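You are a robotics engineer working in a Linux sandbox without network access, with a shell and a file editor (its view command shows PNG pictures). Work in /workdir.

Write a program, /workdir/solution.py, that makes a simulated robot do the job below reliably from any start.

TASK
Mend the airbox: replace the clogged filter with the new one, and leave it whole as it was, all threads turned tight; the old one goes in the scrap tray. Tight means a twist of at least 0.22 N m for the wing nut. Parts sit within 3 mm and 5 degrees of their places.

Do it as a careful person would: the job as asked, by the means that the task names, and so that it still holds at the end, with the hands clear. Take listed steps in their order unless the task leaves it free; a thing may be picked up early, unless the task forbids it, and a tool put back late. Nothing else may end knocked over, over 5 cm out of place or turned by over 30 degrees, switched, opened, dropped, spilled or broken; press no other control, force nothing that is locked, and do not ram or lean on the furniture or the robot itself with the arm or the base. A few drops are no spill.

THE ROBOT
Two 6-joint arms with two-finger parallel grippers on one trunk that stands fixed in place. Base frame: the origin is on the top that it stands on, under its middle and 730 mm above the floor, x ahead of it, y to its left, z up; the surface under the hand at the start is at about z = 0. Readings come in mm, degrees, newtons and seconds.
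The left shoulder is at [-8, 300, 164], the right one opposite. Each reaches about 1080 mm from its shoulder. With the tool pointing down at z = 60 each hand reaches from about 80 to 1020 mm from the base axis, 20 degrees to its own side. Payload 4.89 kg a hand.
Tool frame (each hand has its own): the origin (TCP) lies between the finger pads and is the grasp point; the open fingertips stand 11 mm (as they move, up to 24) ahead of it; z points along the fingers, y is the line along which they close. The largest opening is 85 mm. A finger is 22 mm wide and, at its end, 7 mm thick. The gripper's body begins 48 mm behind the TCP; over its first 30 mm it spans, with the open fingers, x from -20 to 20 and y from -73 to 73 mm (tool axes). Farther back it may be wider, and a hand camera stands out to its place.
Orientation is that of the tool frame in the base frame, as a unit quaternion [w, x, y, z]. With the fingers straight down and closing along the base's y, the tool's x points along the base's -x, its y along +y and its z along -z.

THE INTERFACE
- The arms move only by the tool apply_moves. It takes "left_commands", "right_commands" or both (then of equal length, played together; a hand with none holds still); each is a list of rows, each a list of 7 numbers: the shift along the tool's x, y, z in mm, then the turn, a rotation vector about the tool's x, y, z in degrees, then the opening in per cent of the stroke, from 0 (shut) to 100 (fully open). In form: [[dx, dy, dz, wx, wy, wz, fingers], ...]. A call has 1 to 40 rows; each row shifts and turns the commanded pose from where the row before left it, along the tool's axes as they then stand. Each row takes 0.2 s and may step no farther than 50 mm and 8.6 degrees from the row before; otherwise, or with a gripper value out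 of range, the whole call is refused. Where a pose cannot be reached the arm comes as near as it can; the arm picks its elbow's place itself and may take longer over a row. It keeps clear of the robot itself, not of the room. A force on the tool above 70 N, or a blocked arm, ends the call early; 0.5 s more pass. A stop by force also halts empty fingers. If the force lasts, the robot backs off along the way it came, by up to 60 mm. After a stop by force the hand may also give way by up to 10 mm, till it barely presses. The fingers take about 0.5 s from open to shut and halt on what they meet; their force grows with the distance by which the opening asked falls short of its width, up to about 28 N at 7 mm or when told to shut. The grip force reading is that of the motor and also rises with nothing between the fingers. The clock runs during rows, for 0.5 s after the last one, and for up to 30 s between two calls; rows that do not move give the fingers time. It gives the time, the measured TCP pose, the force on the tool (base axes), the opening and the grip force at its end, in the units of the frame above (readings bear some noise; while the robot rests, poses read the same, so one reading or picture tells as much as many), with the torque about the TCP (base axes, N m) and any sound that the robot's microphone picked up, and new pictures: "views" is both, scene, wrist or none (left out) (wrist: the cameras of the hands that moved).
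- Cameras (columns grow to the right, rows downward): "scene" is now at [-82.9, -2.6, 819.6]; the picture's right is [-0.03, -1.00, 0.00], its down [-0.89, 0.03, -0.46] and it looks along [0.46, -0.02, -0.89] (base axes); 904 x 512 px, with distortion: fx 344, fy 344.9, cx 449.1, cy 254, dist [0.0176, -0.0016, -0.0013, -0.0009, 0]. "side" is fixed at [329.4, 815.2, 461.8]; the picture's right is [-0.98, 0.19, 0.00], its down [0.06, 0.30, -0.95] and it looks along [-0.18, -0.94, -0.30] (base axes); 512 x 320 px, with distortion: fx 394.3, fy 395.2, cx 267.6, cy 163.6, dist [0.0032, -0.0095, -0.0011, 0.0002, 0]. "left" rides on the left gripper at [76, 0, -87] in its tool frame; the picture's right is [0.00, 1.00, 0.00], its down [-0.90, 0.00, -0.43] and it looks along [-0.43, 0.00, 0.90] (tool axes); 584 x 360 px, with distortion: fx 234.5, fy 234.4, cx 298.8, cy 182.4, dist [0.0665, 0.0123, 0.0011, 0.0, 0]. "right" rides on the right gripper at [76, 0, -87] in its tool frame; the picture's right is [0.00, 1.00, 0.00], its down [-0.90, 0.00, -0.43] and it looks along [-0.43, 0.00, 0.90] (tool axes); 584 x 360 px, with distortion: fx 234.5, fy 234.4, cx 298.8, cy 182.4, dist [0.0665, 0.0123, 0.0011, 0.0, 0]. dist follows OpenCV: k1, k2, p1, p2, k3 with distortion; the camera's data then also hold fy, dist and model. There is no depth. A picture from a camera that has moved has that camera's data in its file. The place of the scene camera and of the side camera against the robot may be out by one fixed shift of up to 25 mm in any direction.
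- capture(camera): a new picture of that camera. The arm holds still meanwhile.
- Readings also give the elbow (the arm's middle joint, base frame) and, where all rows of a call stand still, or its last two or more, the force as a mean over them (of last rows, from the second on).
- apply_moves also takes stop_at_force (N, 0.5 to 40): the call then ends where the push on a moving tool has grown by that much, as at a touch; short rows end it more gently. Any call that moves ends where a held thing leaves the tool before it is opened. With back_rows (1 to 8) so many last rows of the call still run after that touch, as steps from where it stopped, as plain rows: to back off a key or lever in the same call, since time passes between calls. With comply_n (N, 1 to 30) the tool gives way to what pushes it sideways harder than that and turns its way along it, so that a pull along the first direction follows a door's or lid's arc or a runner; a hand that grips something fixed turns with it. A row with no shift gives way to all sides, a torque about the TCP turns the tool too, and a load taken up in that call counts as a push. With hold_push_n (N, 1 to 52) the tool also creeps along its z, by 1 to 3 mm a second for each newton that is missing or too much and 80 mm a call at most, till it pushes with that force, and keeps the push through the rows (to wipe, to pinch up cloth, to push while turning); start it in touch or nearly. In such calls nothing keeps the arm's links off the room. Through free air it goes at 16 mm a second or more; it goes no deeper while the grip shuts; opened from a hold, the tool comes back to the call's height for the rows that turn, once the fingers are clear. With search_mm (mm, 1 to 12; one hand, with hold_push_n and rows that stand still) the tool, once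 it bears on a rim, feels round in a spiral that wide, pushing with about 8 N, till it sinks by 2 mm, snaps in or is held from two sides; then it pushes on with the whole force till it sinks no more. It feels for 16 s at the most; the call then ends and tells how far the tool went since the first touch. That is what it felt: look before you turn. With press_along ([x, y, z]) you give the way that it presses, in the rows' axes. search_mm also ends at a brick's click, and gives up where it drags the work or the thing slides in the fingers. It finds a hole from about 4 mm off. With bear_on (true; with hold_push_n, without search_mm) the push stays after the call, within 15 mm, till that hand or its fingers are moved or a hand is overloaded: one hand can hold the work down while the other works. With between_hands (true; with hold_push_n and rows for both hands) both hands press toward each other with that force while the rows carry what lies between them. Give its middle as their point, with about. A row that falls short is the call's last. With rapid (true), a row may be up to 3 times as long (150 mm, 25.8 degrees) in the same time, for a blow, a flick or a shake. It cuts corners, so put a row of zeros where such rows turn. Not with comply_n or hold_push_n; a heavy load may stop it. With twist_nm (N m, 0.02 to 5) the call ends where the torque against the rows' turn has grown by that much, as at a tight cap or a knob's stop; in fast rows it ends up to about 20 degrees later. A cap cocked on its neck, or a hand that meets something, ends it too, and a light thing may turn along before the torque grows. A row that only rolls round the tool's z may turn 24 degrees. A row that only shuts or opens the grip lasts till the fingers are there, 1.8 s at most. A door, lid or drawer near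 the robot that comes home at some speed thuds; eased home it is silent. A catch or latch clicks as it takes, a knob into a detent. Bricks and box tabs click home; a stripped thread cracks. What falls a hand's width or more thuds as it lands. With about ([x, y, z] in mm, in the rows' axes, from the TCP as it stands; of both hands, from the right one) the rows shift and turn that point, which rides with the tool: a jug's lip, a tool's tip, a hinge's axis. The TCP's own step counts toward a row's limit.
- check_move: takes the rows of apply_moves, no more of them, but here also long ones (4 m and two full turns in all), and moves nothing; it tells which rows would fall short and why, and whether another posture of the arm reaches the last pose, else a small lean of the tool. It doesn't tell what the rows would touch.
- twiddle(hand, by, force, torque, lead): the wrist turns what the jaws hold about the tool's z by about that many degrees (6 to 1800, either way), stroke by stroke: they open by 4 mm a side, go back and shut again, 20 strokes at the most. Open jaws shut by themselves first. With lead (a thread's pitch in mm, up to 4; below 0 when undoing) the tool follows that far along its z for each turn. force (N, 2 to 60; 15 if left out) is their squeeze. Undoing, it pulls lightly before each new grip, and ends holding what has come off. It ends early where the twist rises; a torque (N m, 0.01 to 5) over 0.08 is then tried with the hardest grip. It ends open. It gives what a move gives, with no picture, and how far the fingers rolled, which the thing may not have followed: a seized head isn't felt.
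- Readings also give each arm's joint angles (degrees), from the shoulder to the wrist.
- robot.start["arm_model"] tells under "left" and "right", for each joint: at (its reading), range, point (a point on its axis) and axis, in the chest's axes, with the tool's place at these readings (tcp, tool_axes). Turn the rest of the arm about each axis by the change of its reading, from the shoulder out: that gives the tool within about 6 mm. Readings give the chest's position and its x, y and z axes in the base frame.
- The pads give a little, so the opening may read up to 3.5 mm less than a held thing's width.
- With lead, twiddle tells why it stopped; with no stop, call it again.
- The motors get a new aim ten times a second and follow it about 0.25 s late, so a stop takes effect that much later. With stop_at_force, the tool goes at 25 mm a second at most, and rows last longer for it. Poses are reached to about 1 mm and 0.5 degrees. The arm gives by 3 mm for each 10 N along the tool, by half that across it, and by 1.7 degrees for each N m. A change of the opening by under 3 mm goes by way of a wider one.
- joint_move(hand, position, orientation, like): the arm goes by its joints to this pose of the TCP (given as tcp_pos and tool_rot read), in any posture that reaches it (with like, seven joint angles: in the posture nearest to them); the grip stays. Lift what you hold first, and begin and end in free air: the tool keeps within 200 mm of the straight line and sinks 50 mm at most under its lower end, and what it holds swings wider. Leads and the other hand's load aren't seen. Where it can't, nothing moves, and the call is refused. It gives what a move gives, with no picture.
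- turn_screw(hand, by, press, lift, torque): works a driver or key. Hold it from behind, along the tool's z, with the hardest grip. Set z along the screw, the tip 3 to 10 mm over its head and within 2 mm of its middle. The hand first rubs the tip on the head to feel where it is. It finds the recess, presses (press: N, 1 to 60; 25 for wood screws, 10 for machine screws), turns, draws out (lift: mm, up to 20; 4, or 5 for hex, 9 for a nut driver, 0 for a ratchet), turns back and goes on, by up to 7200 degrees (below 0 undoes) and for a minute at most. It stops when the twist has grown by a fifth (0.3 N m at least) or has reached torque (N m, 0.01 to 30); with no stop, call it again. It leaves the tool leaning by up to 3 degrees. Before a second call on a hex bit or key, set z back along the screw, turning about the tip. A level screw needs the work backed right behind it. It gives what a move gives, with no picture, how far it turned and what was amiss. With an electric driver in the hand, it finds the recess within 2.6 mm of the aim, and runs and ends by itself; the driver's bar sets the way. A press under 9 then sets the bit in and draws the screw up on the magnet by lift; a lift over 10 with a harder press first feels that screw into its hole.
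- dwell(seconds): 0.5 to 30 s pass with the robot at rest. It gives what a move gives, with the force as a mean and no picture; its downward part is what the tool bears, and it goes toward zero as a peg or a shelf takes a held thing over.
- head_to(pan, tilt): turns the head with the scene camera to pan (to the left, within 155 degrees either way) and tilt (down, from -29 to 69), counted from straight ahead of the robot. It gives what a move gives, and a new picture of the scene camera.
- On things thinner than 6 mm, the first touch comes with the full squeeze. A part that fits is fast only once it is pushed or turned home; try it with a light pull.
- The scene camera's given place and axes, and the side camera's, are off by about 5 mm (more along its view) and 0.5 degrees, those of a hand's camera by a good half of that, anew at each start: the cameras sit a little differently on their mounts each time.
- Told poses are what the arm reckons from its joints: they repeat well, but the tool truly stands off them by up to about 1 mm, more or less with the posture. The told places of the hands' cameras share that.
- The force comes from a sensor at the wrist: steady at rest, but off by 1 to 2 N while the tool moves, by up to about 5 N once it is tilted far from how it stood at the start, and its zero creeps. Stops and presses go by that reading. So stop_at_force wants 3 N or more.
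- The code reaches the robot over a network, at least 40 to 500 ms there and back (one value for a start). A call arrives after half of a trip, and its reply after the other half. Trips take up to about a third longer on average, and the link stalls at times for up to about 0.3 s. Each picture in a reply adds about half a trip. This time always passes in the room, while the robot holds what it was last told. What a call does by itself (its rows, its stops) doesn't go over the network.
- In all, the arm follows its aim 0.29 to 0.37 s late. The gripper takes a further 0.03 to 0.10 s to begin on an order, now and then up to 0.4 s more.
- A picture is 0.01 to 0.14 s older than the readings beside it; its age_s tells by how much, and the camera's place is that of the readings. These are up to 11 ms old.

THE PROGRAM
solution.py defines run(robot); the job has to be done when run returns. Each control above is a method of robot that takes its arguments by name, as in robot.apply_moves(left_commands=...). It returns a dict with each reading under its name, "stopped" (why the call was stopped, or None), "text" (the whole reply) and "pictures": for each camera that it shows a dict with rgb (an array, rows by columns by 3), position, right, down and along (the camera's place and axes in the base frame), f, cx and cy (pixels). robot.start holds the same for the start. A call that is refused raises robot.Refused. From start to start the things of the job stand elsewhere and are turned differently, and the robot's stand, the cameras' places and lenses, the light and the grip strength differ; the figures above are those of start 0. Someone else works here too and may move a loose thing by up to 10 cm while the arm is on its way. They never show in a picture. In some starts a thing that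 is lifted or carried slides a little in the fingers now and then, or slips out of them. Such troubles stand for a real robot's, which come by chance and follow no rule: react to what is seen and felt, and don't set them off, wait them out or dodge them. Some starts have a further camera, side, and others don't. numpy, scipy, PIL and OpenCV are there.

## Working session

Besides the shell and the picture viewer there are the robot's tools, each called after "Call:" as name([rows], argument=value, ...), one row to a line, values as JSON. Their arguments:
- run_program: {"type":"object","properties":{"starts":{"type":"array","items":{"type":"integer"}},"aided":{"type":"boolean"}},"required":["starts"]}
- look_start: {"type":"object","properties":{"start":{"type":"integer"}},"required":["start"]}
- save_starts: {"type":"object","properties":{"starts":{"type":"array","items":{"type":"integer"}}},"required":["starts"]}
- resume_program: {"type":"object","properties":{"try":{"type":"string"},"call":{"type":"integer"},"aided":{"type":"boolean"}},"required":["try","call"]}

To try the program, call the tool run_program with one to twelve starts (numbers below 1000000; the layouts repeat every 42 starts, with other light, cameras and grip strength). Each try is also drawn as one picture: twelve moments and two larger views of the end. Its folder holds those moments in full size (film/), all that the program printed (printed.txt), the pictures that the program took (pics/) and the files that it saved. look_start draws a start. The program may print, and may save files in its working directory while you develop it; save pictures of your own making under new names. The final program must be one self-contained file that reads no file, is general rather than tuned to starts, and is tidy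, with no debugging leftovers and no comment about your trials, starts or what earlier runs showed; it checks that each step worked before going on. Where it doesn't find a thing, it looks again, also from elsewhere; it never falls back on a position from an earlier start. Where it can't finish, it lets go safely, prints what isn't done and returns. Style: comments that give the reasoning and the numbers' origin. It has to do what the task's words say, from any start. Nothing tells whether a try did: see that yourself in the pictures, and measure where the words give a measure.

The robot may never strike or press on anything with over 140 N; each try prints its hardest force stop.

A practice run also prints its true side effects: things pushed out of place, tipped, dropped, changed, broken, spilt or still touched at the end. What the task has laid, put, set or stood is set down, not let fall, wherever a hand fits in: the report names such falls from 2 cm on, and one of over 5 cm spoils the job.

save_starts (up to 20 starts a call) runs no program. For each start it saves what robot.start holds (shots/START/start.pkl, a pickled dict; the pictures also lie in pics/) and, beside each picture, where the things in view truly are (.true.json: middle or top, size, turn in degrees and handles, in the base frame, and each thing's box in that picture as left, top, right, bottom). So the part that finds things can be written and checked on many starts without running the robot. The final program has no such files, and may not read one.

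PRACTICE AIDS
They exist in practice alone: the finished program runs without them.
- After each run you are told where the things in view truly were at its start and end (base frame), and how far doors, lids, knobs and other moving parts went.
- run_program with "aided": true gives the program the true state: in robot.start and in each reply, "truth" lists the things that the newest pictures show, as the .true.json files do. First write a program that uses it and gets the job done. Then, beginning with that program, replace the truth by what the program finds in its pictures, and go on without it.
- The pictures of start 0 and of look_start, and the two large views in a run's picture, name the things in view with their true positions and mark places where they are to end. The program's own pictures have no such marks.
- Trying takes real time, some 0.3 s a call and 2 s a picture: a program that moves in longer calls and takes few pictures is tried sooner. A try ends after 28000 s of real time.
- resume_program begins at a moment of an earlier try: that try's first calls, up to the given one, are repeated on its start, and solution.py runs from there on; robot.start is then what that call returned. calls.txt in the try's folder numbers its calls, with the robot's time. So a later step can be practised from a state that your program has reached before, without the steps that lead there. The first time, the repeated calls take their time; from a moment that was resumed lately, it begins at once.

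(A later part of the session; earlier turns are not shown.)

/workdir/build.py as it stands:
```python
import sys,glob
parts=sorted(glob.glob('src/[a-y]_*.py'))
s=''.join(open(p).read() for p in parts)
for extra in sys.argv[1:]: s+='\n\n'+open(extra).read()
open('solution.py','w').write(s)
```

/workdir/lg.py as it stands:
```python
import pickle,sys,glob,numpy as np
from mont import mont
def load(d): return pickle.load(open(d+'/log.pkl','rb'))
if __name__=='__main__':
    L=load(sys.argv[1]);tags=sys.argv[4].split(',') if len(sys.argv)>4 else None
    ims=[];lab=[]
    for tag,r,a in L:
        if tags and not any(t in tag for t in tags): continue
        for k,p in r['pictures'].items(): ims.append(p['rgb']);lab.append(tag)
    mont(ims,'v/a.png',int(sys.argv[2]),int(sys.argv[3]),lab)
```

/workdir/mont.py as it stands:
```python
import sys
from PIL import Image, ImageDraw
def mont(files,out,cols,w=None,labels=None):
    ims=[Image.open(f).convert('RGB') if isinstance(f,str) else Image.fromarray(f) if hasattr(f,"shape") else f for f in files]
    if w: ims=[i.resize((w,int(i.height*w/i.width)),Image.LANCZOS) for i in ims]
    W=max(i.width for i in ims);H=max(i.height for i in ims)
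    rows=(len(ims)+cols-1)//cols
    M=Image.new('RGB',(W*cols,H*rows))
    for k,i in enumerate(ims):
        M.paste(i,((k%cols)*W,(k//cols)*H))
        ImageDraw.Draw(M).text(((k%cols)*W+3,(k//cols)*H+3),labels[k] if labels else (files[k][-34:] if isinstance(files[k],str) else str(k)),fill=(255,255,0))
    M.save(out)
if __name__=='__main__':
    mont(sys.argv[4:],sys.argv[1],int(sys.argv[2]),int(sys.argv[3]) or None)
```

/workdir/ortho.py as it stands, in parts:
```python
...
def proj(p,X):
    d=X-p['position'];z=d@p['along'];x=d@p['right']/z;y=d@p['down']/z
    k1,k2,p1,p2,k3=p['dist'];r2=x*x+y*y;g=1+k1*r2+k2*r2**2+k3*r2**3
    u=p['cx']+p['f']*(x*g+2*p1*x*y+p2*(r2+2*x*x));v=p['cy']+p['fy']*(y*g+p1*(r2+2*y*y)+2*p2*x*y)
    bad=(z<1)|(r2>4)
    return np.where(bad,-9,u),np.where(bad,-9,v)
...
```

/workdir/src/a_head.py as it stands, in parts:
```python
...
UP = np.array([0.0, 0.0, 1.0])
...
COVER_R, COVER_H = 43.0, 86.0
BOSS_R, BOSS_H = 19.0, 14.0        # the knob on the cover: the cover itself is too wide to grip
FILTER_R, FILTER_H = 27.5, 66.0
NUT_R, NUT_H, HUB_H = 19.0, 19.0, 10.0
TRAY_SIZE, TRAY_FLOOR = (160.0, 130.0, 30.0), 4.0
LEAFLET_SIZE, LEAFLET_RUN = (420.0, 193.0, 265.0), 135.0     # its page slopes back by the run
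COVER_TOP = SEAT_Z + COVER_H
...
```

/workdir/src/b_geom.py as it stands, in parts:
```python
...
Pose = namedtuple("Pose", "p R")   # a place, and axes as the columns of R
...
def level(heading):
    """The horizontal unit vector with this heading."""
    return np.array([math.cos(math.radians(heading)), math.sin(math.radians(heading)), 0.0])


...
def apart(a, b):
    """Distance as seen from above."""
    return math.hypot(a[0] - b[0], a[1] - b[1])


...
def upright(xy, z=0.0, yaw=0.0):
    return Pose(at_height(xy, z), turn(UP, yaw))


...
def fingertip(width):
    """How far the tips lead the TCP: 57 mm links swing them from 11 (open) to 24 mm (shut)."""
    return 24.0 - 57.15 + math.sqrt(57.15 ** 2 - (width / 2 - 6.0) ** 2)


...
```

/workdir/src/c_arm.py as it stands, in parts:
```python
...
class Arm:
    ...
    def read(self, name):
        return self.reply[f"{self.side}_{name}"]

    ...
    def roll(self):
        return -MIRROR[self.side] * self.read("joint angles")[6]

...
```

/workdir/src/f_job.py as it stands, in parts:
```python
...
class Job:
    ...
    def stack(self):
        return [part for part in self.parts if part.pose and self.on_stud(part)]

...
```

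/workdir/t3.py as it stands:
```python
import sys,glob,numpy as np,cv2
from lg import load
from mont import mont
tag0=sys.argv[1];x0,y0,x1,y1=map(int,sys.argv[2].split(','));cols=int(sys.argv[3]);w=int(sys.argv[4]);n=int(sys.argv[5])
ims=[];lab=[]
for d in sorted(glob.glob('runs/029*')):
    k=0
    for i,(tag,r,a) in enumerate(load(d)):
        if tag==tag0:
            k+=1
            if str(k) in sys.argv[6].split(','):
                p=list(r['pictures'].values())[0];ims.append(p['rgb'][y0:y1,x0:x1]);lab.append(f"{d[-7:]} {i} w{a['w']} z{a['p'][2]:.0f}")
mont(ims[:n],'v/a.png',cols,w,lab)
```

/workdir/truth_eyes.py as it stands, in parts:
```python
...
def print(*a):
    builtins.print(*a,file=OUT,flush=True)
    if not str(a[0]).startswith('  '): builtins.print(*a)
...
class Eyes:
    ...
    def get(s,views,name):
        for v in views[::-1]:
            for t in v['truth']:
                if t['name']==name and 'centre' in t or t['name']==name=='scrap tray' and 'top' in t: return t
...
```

View /workdir/v/a.png

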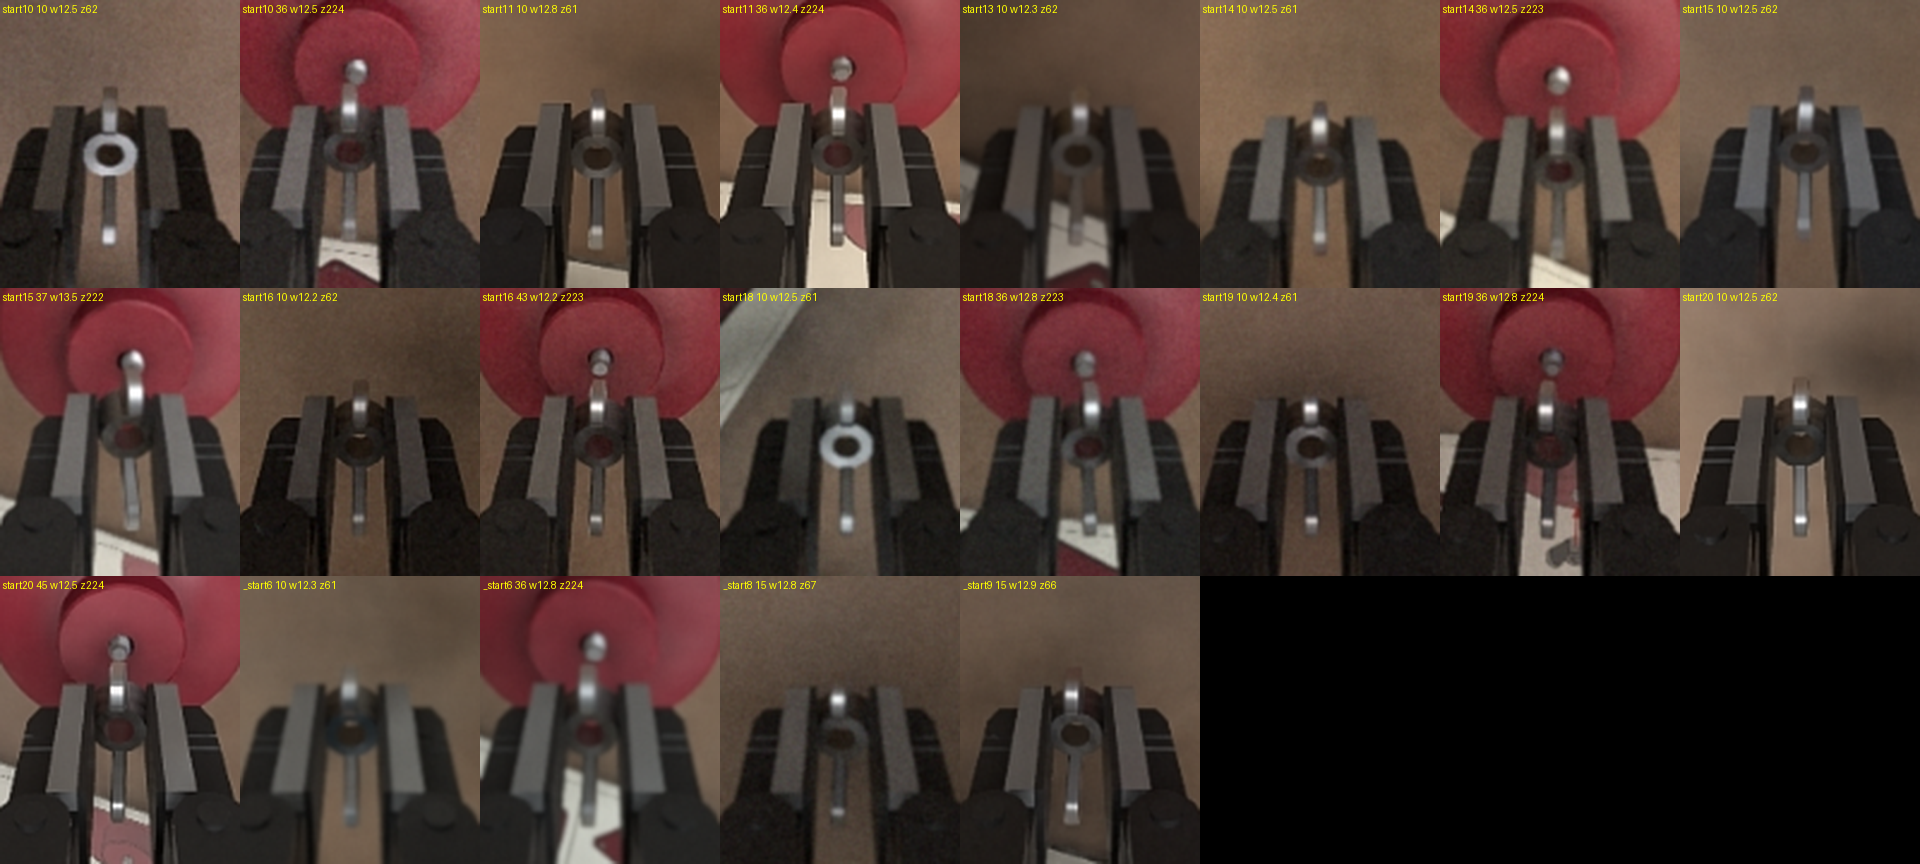

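```bash
cd /workdir; python3 t3.py "hand clogged filter" 199,130,399,330 6 320 6 1; cp v/a.png v/a1.png; python3 t3.py "hand new filter" 199,130,399,330 6 320 6 1,3; cp v/a.png v/a2.png;  python3 t3.py "hand cover" 199,110,399,310 6 320 6 2,5; cp v/a.png v/a3.png; python3 t3.py "has_moved clogged filter" 199,90,399,290 6 320 6 1,2; cp v/a.png v/a4.png; python3 mont.py v/a.png 1 0 v/a1.png v/a2.png v/a3.png v/a4.png
```

```text
(no output)
```

View /workdir/v/a.png

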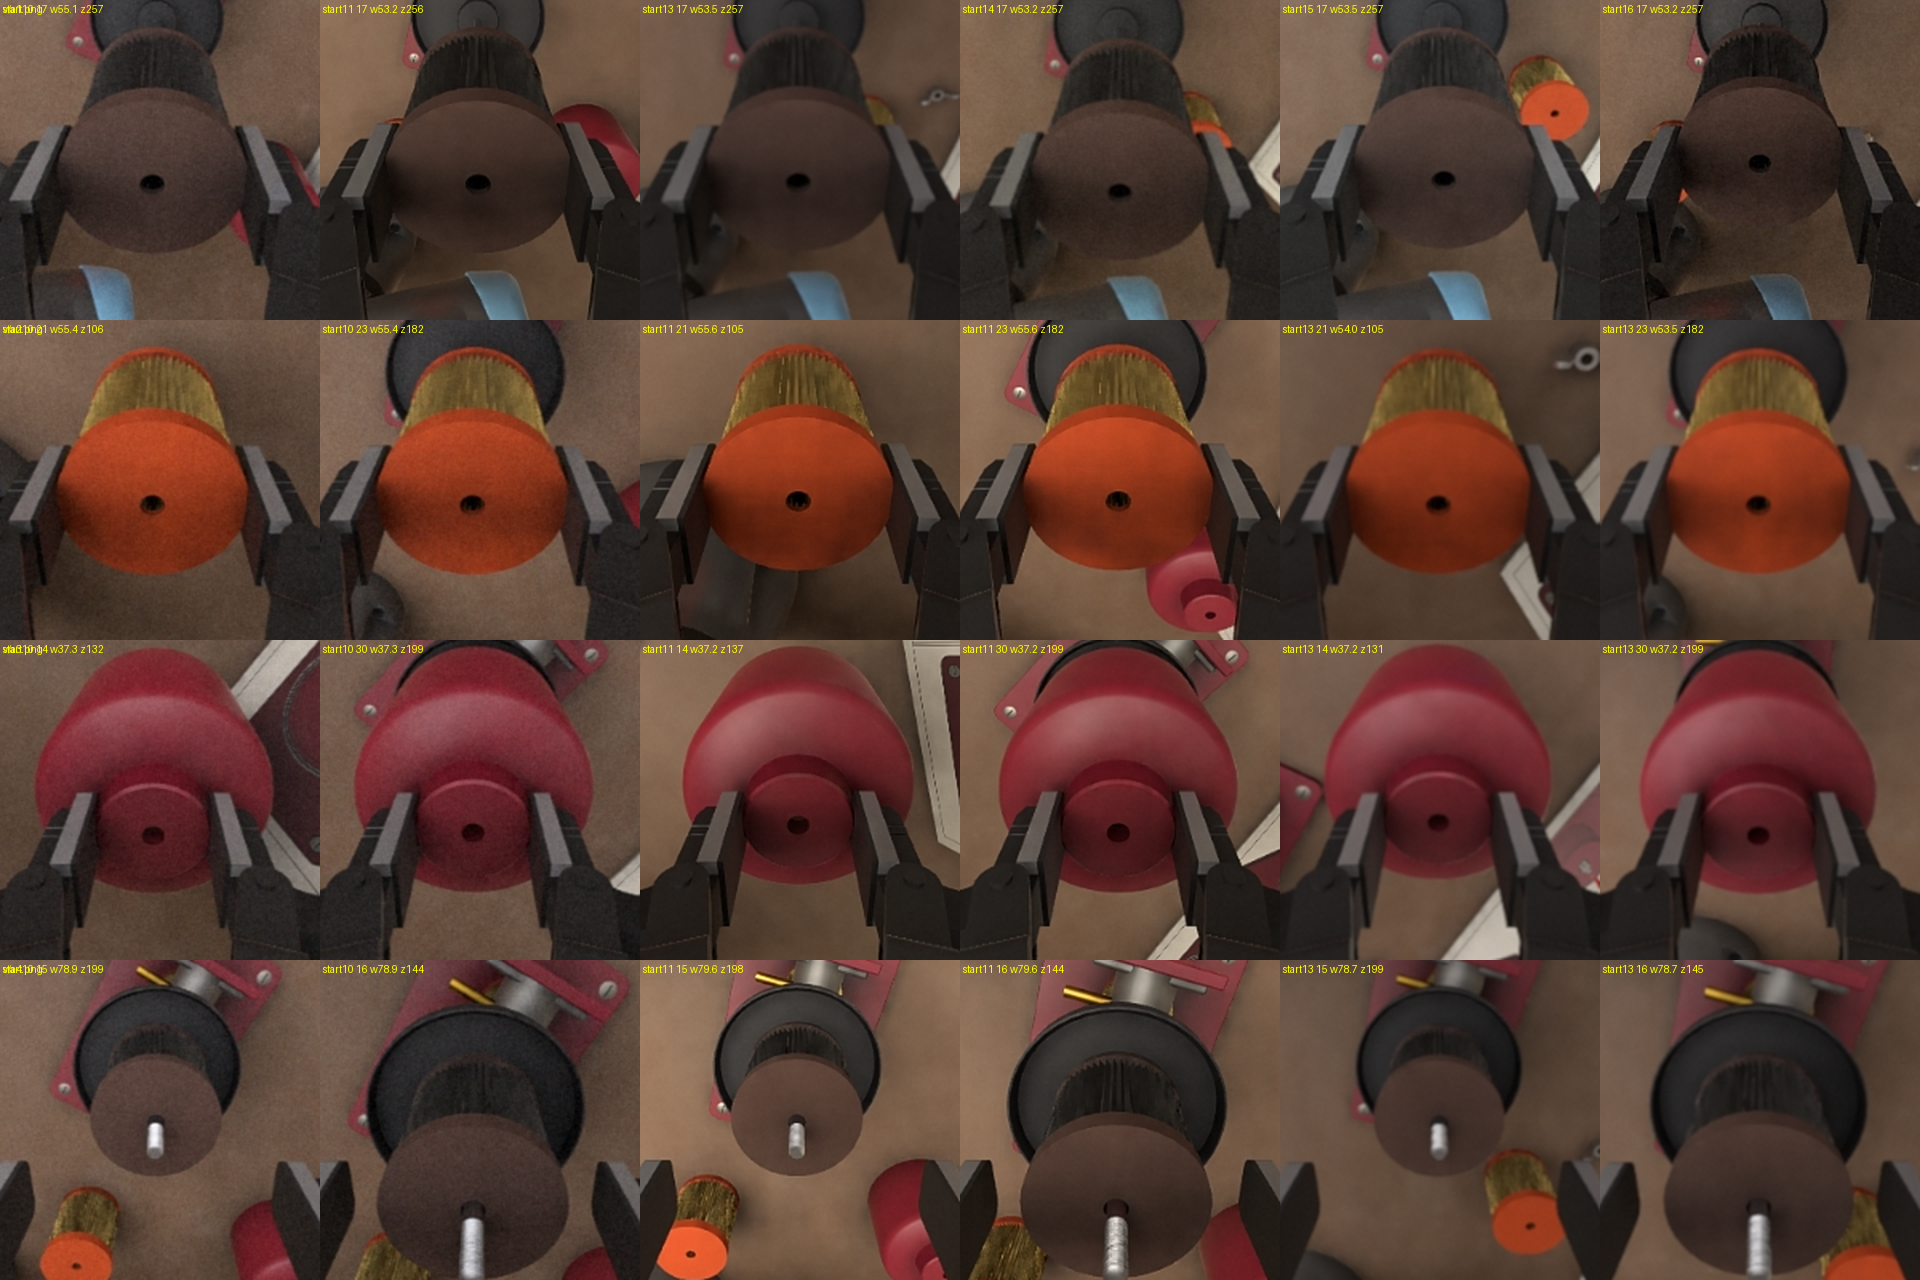

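```bash
cd /workdir; cat > t4.py <<'EOF'
import sys,glob,numpy as np,cv2
from lg import load
from mont import mont
from ortho import proj
ims=[];lab=[]
for d in sorted(glob.glob('runs/02[89]*')):
    for i,(tag,r,a) in enumerate(load(d)):
        if tag.startswith('tilted') or (d.endswith('029_start8') and 'search' in tag):
            p=list(r['pictures'].values())[0]
            for t in r['truth']:
                if 'centre' in t and (t['tilt']>12) and t['name']!='leaflet':
                    u,v=proj(p,np.array(t['centre']));dist=np.linalg.norm(p['position']-t['centre']);h=int(max(t['size'])*.9*234/dist)
                    M=np.float32([[1,0,-(u-h)],[0,1,-(v-h)]])
                    ims.append(cv2.resize(cv2.warpAffine(p['rgb'],M,(2*h,2*h)),(320,320),interpolation=cv2.INTER_CUBIC));lab.append(f"{d[-7:]} {i} {t['tilt']} {t['yaw']} {t['foot_top_z']}");print(d,i,t)
mont(ims[:24],'v/a.png',6,320,lab)
EOF
python3 t4.py
```

```text
runs/029_start13 44 {'name': 'wing nut', 'centre': [329.0, -235.0, 10.0], 'size': [38.0, 14.0, 19.0], 'yaw': -140.0, 'tilt': 68, 'foot_top_z': [-8.0, 29.0]}
runs/029_start13 45 {'name': 'wing nut', 'centre': [329.0, -235.0, 10.0], 'size': [38.0, 14.0, 19.0], 'yaw': -140.0, 'tilt': 68, 'foot_top_z': [-8.0, 29.0]}
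runs/029_start13 46 {'name': 'wing nut', 'centre': [329.0, -235.0, 10.0], 'size': [38.0, 14.0, 19.0], 'yaw': -140.0, 'tilt': 68, 'foot_top_z': [-8.0, 29.0]}
runs/029_start13 47 {'name': 'wing nut', 'centre': [329.0, -235.0, 10.0], 'size': [38.0, 14.0, 19.0], 'yaw': -140.0, 'tilt': 68, 'foot_top_z': [-8.0, 29.0]}
runs/029_start8 52 {'name': 'airbox cover', 'centre': [-1466.0, 809.0, -686.0], 'size': [86.0, 86.0, 86.0], 'yaw': -171.0, 'tilt': 90, 'foot_top_z': [-737.0, -635.0]}
runs/029_start8 52 {'name': 'wing nut', 'centre': [441.0, 50.0, 5.0], 'size': [38.0, 14.0, 19.0], 'yaw': -157.0, 'tilt': 112, 'foot_top_z': [-5.0, 15.0]}
runs/029_start8 53 {'name': 'airbox cover', 'centre': [-1602.0, 717.0, -687.0], 'size': [86.0, 86.0, 86.0], 'yaw': -5.0, 'tilt': 180, 'foot_top_z': [-730.0, -644.0]}
runs/029_start8 53 {'name': 'wing nut', 'centre': [441.0, 50.0, 5.0], 'size': [38.0, 14.0, 19.0], 'yaw': -157.0, 'tilt': 112, 'foot_top_z': [-5.0, 15.0]}
runs/029_start9 27 {'name': 'clogged filter', 'centre': [70.0, 115.0, 27.0], 'size': [53.0, 56.0, 66.0], 'yaw': 96.0, 'tilt': 90, 'foot_top_z': [-8.0, 62.0]}
runs/029_start9 28 {'name': 'clogged filter', 'centre': [70.0, 115.0, 27.0], 'size': [53.0, 56.0, 66.0], 'yaw': 96.0, 'tilt': 90, 'foot_top_z': [-8.0, 62.0]}
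runs/029_start9 29 {'name': 'clogged filter', 'centre': [70.0, 115.0, 27.0], 'size': [53.0, 56.0, 66.0], 'yaw': 96.0, 'tilt': 90, 'foot_top_z': [-8.0, 62.0]}
runs/029_start9 30 {'name': 'clogged filter', 'centre': [70.0, 115.0, 27.0], 'size': [53.0, 56.0, 66.0], 'yaw': 96.0, 'tilt': 90, 'foot_top_z': [-8.0, 62.0]}
```

View /workdir/v/a.png

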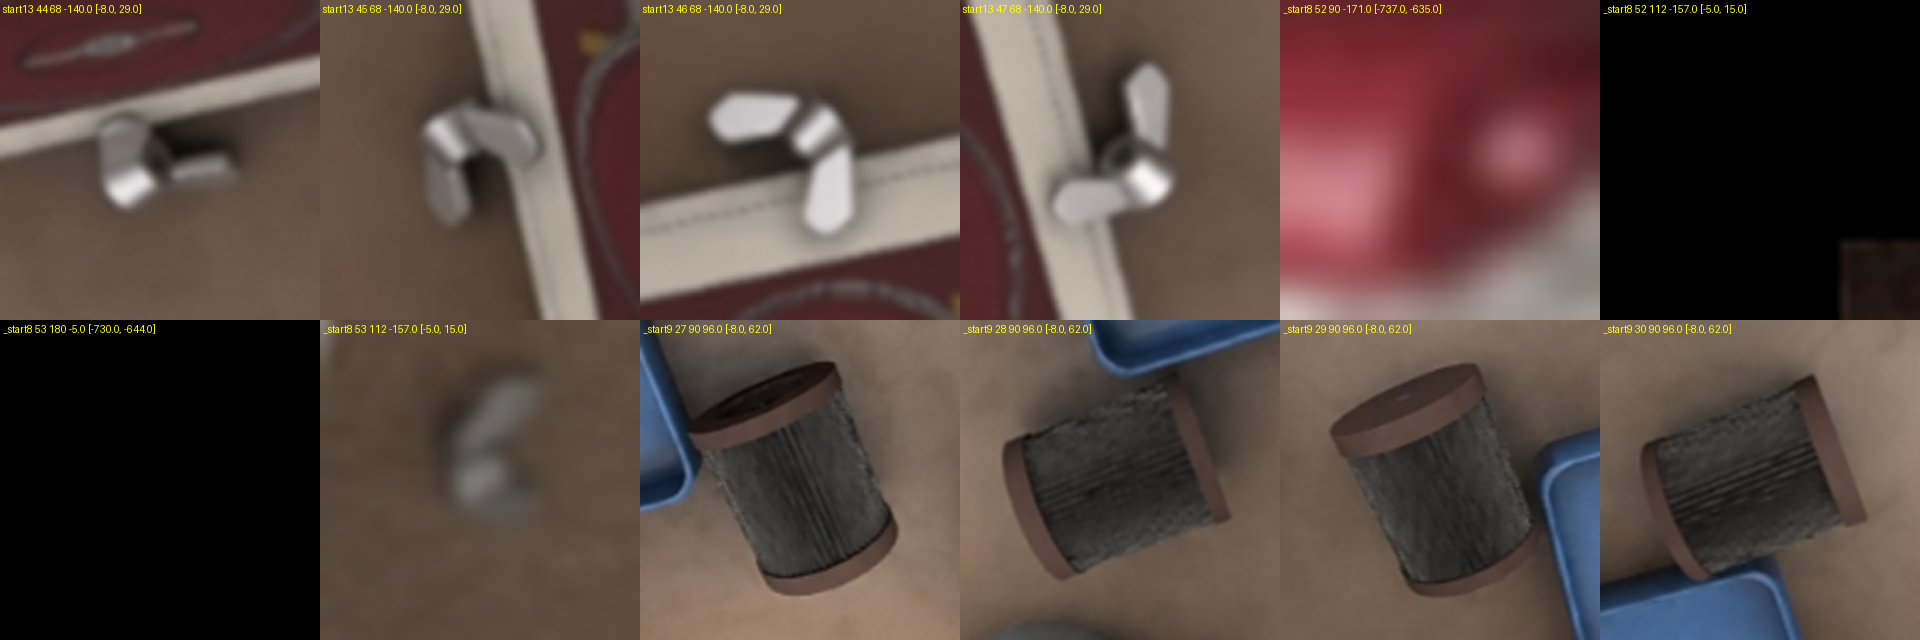

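```bash
cd /workdir
cat > src/d0_shapes.py <<'EOF'


# ---------------------------------------------------------------------------- what the things look like

def loft(loops, colours, step):
    """Skin closed loops of points, from the underside's middle outward and upward.

    Gives faces (middle, normal times area, colour) and edges (middle, span, and for each
    of the two faces that meet there its number).
    """
    rings, bands = [loops[0]], []
    for first, last, colour in zip(loops, loops[1:], colours):
        count = math.ceil(np.linalg.norm(last - first, axis=1).max() / step)
        rings += list(np.linspace(first, last, count + 1)[1:])
        bands += [colour] * count
    a = np.array(rings)
    b = np.roll(a, -1, axis=1)
    number = np.arange(a[1:, :, 0].size).reshape(a[1:, :, 0].shape)
    faces = ((a[:-1] + a[1:] + b[:-1] + b[1:]) / 4, np.cross(b[1:] - a[:-1], a[1:] - b[:-1]) / 2)
    round_it = ((a + b)[1:-1] / 2, (b - a)[1:-1], np.stack([number[:-1], number[1:]], -1))
    along_it = ((b[:-1] + b[1:]) / 2, b[1:] - b[:-1], np.stack([number, np.roll(number, -1, axis=1)], -1))
    return (*(x.reshape(-1, 3) for x in faces), np.repeat(bands, a.shape[1]),
            *(np.vstack([x.reshape(-1, x.shape[-1]) for x in pair]) for pair in zip(round_it, along_it)))


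def lathe(profile, step, sides=48):
    """Loft (radius, z, colour up to the next) round the z axis."""
    circle = np.array([level(360 * k / sides) for k in range(sides)])
    return loft([r * circle + z * UP for r, z, _ in profile], [colour for *_, colour in profile], step)


def slab(outline, across, colour, step):
    """A flat piece with this outline, anticlockwise round `across`, which is its thickness."""
    corners = np.array(outline, float)
    rim = np.vstack([np.linspace(a, b, math.ceil(np.linalg.norm(b - a) / step), endpoint=False)
                     for a, b in zip(corners, np.roll(corners, -1, axis=0))])
    core, half = np.broadcast_to(rim.mean(axis=0), rim.shape), np.array(across) / 2
    return loft([core - half, rim - half, rim + half, core + half], [colour] * 3, step)


class Shape:
    """A surface to compare with pictures. The first piece's colour is the one it is known by."""

    def __init__(self, *pieces):
        offsets = np.cumsum([0] + [len(piece[0]) for piece in pieces])
        middles, areas, colours, self.edges, self.spans = (np.concatenate([piece[k] for piece in pieces])
                                                           for k in range(5))
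        pairs = np.vstack([piece[5] + offset for piece, offset in zip(pieces, offsets)])
        size = np.linalg.norm(areas, axis=1)
        normals = areas / size[:, None]
        # Spots spread evenly by area; the golden ratio spreads any first few of them evenly too.
        spots = np.searchsorted(np.cumsum(size), np.arange(0.5, 400) * 0.618034 % 1 * size.sum())
        self.spots, self.normals, self.colours = middles[spots], normals[spots], colours[spots]
        self.flanks, self.edge_colours = normals[pairs], colours[pairs[:, 0]]
        self.crease = ((self.flanks[:, 0] * self.flanks[:, 1]).sum(axis=1) < 0.8) | (np.diff(colours[pairs])[:, 0] != 0)
        self.ridge = (np.diff(middles[pairs], axis=1)[:, 0] * self.flanks[:, 0]).sum(axis=1) < 1e-6
        self.middle = (middles.min(axis=0) + middles.max(axis=0)) / 2
        self.size = np.ptp(middles, axis=0).max()


RED, ORANGE, YELLOW, BROWN, BLACK, BLUE, PAPER, TABLE, METAL = range(9)


def cover_shape():
    shoulder = [(COVER_R - 12 + 12 * math.cos(a), COVER_H - BOSS_H - 12 + 12 * math.sin(a), RED)
                for a in np.linspace(0, math.pi / 2, 6)]
    return Shape(lathe([(0, 0, RED), (COVER_R, 0, RED), *shoulder, (BOSS_R, COVER_H - BOSS_H, RED),
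                        (BOSS_R, COVER_H, RED), (3.8, COVER_H, BLACK), (0, COVER_H, BLACK)], 6))


def filter_shape(caps, pleats):
    r, h = FILTER_R + 0.5, FILTER_H
    return Shape(lathe([(0, 0, BLACK), (15, 0, caps), (r, 0, caps), (r, 6, pleats), (r - 1.5, 12, pleats),
                        (r - 1.5, h - 12, pleats), (r, h - 6, caps), (r, h, caps), (3.5, h, BLACK), (0, h, BLACK)], 6))


def nut_shape():
    wing = np.array([(6.5, 3), (17, 11), (19, 15), (18.5, 18), (15, 19), (11, 17), (4.5, 9.5)])
    return Shape(lathe([(0, 0, BLACK), (3, 0, METAL), (7, 0, METAL), (5.7, HUB_H, METAL), (3, HUB_H, BLACK),
                        (0, HUB_H, BLACK)], 2.5, 20),
                 *(slab([(s * x, 0, z) for x, z in wing], [0, -3 * s, 0], METAL, 2.5) for s in (1, -1)))


def tray_shape():
    (length, width, height), corner = TRAY_SIZE, 12.0

    def loop(inset, z):
        arcs = [np.array([[sx * (length / 2 - corner), sy * (width / 2 - corner), z] + (corner - inset) * level(h + k)
                          for k in (0, 30, 60, 90)])
                for h, sx, sy in ((0, 1, 1), (90, -1, 1), (180, -1, -1), (270, 1, -1))]
        return np.vstack([piece for arc, following in zip(arcs, arcs[1:] + arcs[:1])
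                          for piece in (arc, np.linspace(arc[-1], following[0], 12)[1:-1])])
    floor = loop(5, TRAY_FLOOR)
    return Shape(loft([loop(0, 0), loop(0, height), loop(4, height), floor, floor * UP], [BLUE] * 4, 12))


def leaflet_shape():
    """The page, and the table before and beside it: a white floor has no table round it."""
    x, y, z = np.array(LEAFLET_SIZE) / [2, 2, 1]
    back = LEAFLET_RUN - y

    def patch(x0, x1, y0, y1):
        return slab([(x0, y0, 0), (x1, y0, 0), (x1, y1, 0), (x0, y1, 0)], 0.1 * UP, TABLE, 25)
    return Shape(slab([(-x, -y, 0), (x, -y, 0), (x, back, z), (-x, back, z)], [0, -2.6, 1.5], PAPER, 15))
EOF
cat > src/e_eyes.py <<'EOF'


# ---------------------------------------------------------------------------- seeing

TABLE_TINT = np.array([0.23, -0.18])       # ln(R/G), ln(B/G) of the table; the cameras differ by 0.07


def sample(image, u, v):
    return cv2.remap(image, u.reshape(-1, u.shape[-1]), v.reshape(-1, v.shape[-1]),
                     cv2.INTER_LINEAR).reshape(u.shape + image.shape[2:])


class View:
    """One picture from a hand's camera, which truly sits `offset` (tool axes) off its told place."""

    def __init__(self, picture, tool, width, offset):
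        self.picture, self.tool, self.offset = picture, tool, offset
        self.axes = np.column_stack([picture[name] for name in ("right", "down", "along")])
        rgb = picture["rgb"].astype(np.float32)
        self.open = self.past_the_hand(width)
        logs = np.log(cv2.GaussianBlur(rgb, (0, 0), 0.8) + 6)
        tint = np.dstack([logs[..., 0] - logs[..., 1], logs[..., 2] - logs[..., 1], logs.mean(axis=2)])
        self.tint = tint - self.table_colour(tint[self.open > 0][::7])
        self.slopes = [self.structure(rgb, blur) for blur in (1.0, 2.5)]

    @property
    def position(self):
        return self.picture["position"] + self.tool.R @ self.offset

    def project(self, P):
        x, y, z = np.moveaxis((P - self.position).astype(np.float32) @ self.axes.astype(np.float32), -1, 0)
        z = np.maximum(z, 0.4 * np.hypot(x, y) + 1e-3)      # what is behind the camera lands far outside
        x, y = x / z, y / z
        k1, k2, p1, p2, k3 = map(float, self.picture["dist"])
        rr = np.minimum(x * x + y * y, 2.5)
        gain = 1 + rr * (k1 + rr * (k2 + rr * k3)) + 2 * (p1 * y + p2 * x)
        return (float(self.picture["cx"]) + float(self.picture["f"]) * (x * gain + p2 * rr),
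                float(self.picture["cy"]) + float(self.picture["fy"]) * (y * gain + p1 * rr))

    def past_the_hand(self, width):
        """1 where the hand does not block the view."""
        mask = np.ones(self.picture["rgb"].shape[:2], np.uint8)
        tip, inner = fingertip(width), width / 2 - 0.5
        for s in (1, -1):
            pad = product((-12, 12), (inner, inner + 9), (tip + 1, tip - 38))
            link = [*product((-14, 14), (inner + 3, inner + 24), (tip - 32,)), *product((-20, 20), (inner - 3, 75), (-55,))]
            body = product((-30, 24), (0, 75), (-50, -80))
            for corners in (pad, link, body):
                points = self.project(self.tool.p + (np.array(list(corners)) * [1, s, 1]) @ self.tool.R.T)
                cv2.fillConvexPoly(mask, cv2.convexHull(np.column_stack(points).astype(np.int32)), 0)
        return mask.astype(np.float32)

    @staticmethod
    def table_colour(tints):
        """The table fills most of a picture, so its colour is the mode next to the usual one."""
        colour = np.append(TABLE_TINT, 0)
        for _ in range(6):
            weights = np.exp(-np.sum((tints[:, :2] - colour[:2]) ** 2, axis=1) / (2 * 0.05 ** 2)) + 1e-9
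            colour = weights @ tints / weights.sum()
        return colour.astype(np.float32)

    @staticmethod
    def structure(rgb, blur):
        """The products of the slopes in u and v, summed over the colours."""
        smooth = blur * cv2.GaussianBlur(rgb, (0, 0), blur)
        du, dv = np.gradient(smooth, axis=1), np.gradient(smooth, axis=0)
        return np.dstack([(du * du).sum(axis=2), (du * dv).sum(axis=2), (dv * dv).sum(axis=2)])
EOF
cat > vt.py <<'EOF'
import glob,numpy as np,cv2,pickle,time,sys
src=''.join(open(p).read() for p in sorted(glob.glob('src/[a-e]*_*.py')))
exec(compile(src,'all','exec'))
from lg import load
from mont import mont
np.set_printoptions(precision=2,suppress=True,linewidth=200)
TN={'wing nut':'wing nut','cover':'airbox cover','clogged filter':'clogged filter','new filter':'new filter'}
def view_of(e,offset=None):
    tag,r,a=e
    return View(r['pictures'][a['side']],Pose(a['p'],a['R']),a['w'],np.zeros(3) if offset is None else offset)
def truth_of(e,name):
    for t in e[1]['truth']:
        if t['name']==TN.get(name,name) and ('centre' in t or name=='scrap tray'): return t
def tpose(t):
    if 'top' in t: return upright(t['top'],0,t['yaw'])
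    return upright(t['centre'],t['centre'][2]-t['size'][2]/2,t['yaw'])
EOF
cat > t5.py <<'EOF'
from vt import *
L=load('runs/029_start10');ims=[]
for i in (1,9,13,17,22,31):
    v=view_of(L[i]);im=v.picture['rgb'].copy()
    cs,_=cv2.findContours((v.open<.5).astype('u1'),cv2.RETR_LIST,cv2.CHAIN_APPROX_NONE);cv2.drawContours(im,cs,-1,(0,255,0),1)
    ims.append(np.clip(255*(im/255.)**.6,0,255).astype('u1'))
mont(ims,'v/a.png',3,640)
EOF
sed -i 's/LEAFLET_SIZE, LEAFLET_RUN = (420.0, 193.0, 265.0), 135.0 /LEAFLET_SIZE, LEAFLET_RUN = (420.0, 193.0, 265.0), 152.0 /' src/a_head.py
sed -i 's/\[a-y\]_\*/[a-y]*_*/' build.py; python3 t5.py
```

```text
(no output)
```

View /workdir/v/a.png

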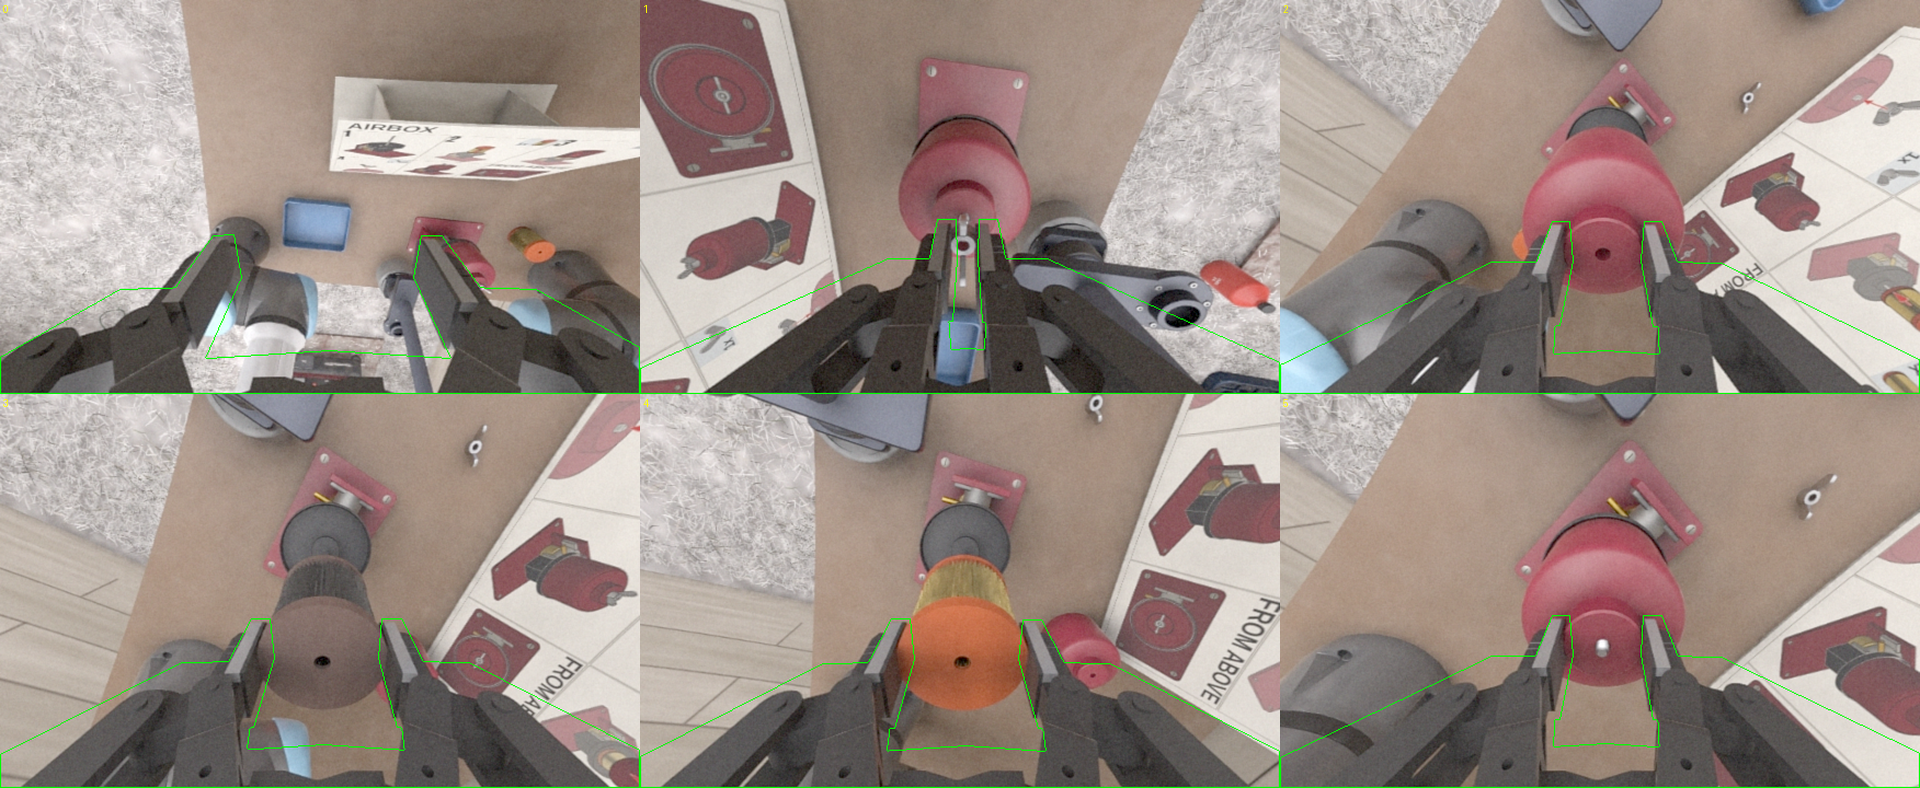

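```bash
cd /workdir; sed -i 's/link = \[\*product((-14, 14), (inner + 3, inner + 24), (tip - 32,)), \*product((-20, 20), (inner - 3, 75), (-55,))\]/link = [*product((-14, 9), (inner + 3, inner + 24), (tip - 34,)), *product((-20, 15), (inner, 75), (-55,))]/; s/body = product((-30, 24), (0, 75), (-50, -80))/body = product((-30, 20), (0, 75), (-53, -80))/' src/e_eyes.py
cat > t6.py <<'EOF'
from vt import *
S={'airbox cover':cover_shape(),'new filter':filter_shape(ORANGE,YELLOW),'clogged filter':filter_shape(BROWN,BLACK),'scrap tray':tray_shape(),'leaflet':leaflet_shape(),'wing nut':nut_shape()}
for k,s in S.items(): print(k,len(s.edges),s.crease.sum(),s.ridge.mean(),s.middle,s.size,(s.normals*(s.spots-s.middle)).sum(1).mean())
D={}
for d in sorted(glob.glob('runs/02[89]*')):
    L=load(d)
    for i,e in enumerate(L):
        if not e[2]: continue
        v=view_of(e)
        for k,s in S.items():
            t=truth_of(e,k)
            if not t or t.get('tilt',0)>3: continue
            if k=='clogged filter' and 'clogged' not in e[0]: continue
            if k=='new filter' and apart(t['centre'],truth_of(L[0],'cover')['centre'] if truth_of(L[0],'cover') else (130,-100))<10 and 'new' not in e[0]: continue
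            P=tpose(t);X=P.p+s.spots@P.R.T;N=s.normals@P.R.T;r=v.position-X;r/=np.linalg.norm(r,axis=1)[:,None]
            u,w=v.project(X[None]);ok=(sample(v.open,u,w)[0]>.99)&((N*r).sum(1)>.45);T=sample(v.tint,u,w)[0]
            for c in set(s.colours):
                m=ok&(s.colours==c)
                if m.sum()>15: D.setdefault((k,c),[]).append(T[m])
for k,v in D.items():
    A=np.vstack(v);M=np.array([np.median(x,0) for x in v])
    print(k,len(v),'px pct',np.percentile(A,[10,50,90],axis=0).T.ravel(),'| view medians',np.percentile(M,[3,50,97],axis=0).T.ravel())
import matplotlib;matplotlib.use('Agg');import matplotlib.pyplot as plt
f,ax=plt.subplots(1,2,figsize=(16,8))
for k,v in D.items():
    A=np.vstack(v);A=A[np.random.permutation(len(A))[:1500]]
    ax[0].plot(A[:,0],A[:,1],'.',ms=2,label=str(k));ax[1].plot(A[:,0],A[:,2],'.',ms=2)
ax[0].legend(markerscale=6);[a.grid() for a in ax];plt.tight_layout();plt.savefig('v/a.png')
EOF
python3 t6.py
```

```text
airbox cover 3120 192 0.9846153846153847 [ 0.  0. 43.] 86.0 40.71038324569548
new filter 2352 288 0.9591836734693877 [ 0.  0. 33.] 66.0 27.878384237216093
clogged filter 2352 288 0.9591836734693877 [ 0.  0. 33.] 66.0 27.878384237216093
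scrap tray 1624 168 0.9359605911330049 [ 0.  0. 17.] 160.0 2.0405096222464265
leaflet 7154 200 1.0 [  0.  -20.5 132.5] 420.0 4.0558009216103565
wing nut 1466 180 1.0 [0.   0.   9.38] 37.75 4.151986859901725
('airbox cover', np.int64(0)) 446 px pct [ 0.3   0.66  0.9   0.19  0.27  0.36 -0.86 -0.36  0.12] | view medians [ 0.42  0.64  0.91  0.2   0.27  0.34 -0.83 -0.39 -0.06]
('new filter', np.int64(1)) 314 px pct [ 0.35  0.66  0.71 -0.43 -0.33 -0.05 -0.69 -0.14  0.12] | view medians [ 0.22  0.66  0.7  -0.43 -0.34  0.19 -0.72 -0.12  0.21]
('new filter', np.int64(2)) 162 px pct [-0.    0.08  0.6  -0.59 -0.42  0.22 -1.15 -0.66 -0.32] | view medians [-0.04  0.07  0.74 -0.61 -0.42  0.3  -1.28 -0.66 -0.24]
('scrap tray', np.int64(5)) 223 px pct [-0.59 -0.48 -0.13  0.17  0.47  0.53 -0.77 -0.05  0.28] | view medians [-0.55 -0.48 -0.38  0.41  0.47  0.51 -0.5  -0.03  0.2 ]
('wing nut', np.int64(8)) 353 px pct [-0.16 -0.06  0.23  0.01  0.12  0.21 -0.6  -0.07  0.47] | view medians [-0.14 -0.08  0.26  0.04  0.11  0.21 -0.6  -0.06  0.49]
('leaflet', np.int64(6)) 354 px pct [-0.17 -0.15  0.35  0.09  0.11  0.2  -0.56  0.5   0.73] | view medians [-0.17 -0.15  0.08  0.09  0.11  0.16 -0.4   0.52  0.7 ]
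('clogged filter', np.int64(3)) 68 px pct [ 0.03  0.06  0.08  0.03  0.06  0.08 -0.82 -0.48 -0.24] | view medians [ 0.04  0.06  0.08  0.04  0.06  0.08 -0.74 -0.53 -0.25]Traceback (most recent call last):
  File "/workdir/t6.py", line 23, in <module>
    import matplotlib;matplotlib.use('Agg');import matplotlib.pyplot as plt
    ^^^^^^^^^^^^^^^^^
ModuleNotFoundError: No module named 'matplotlib'
```

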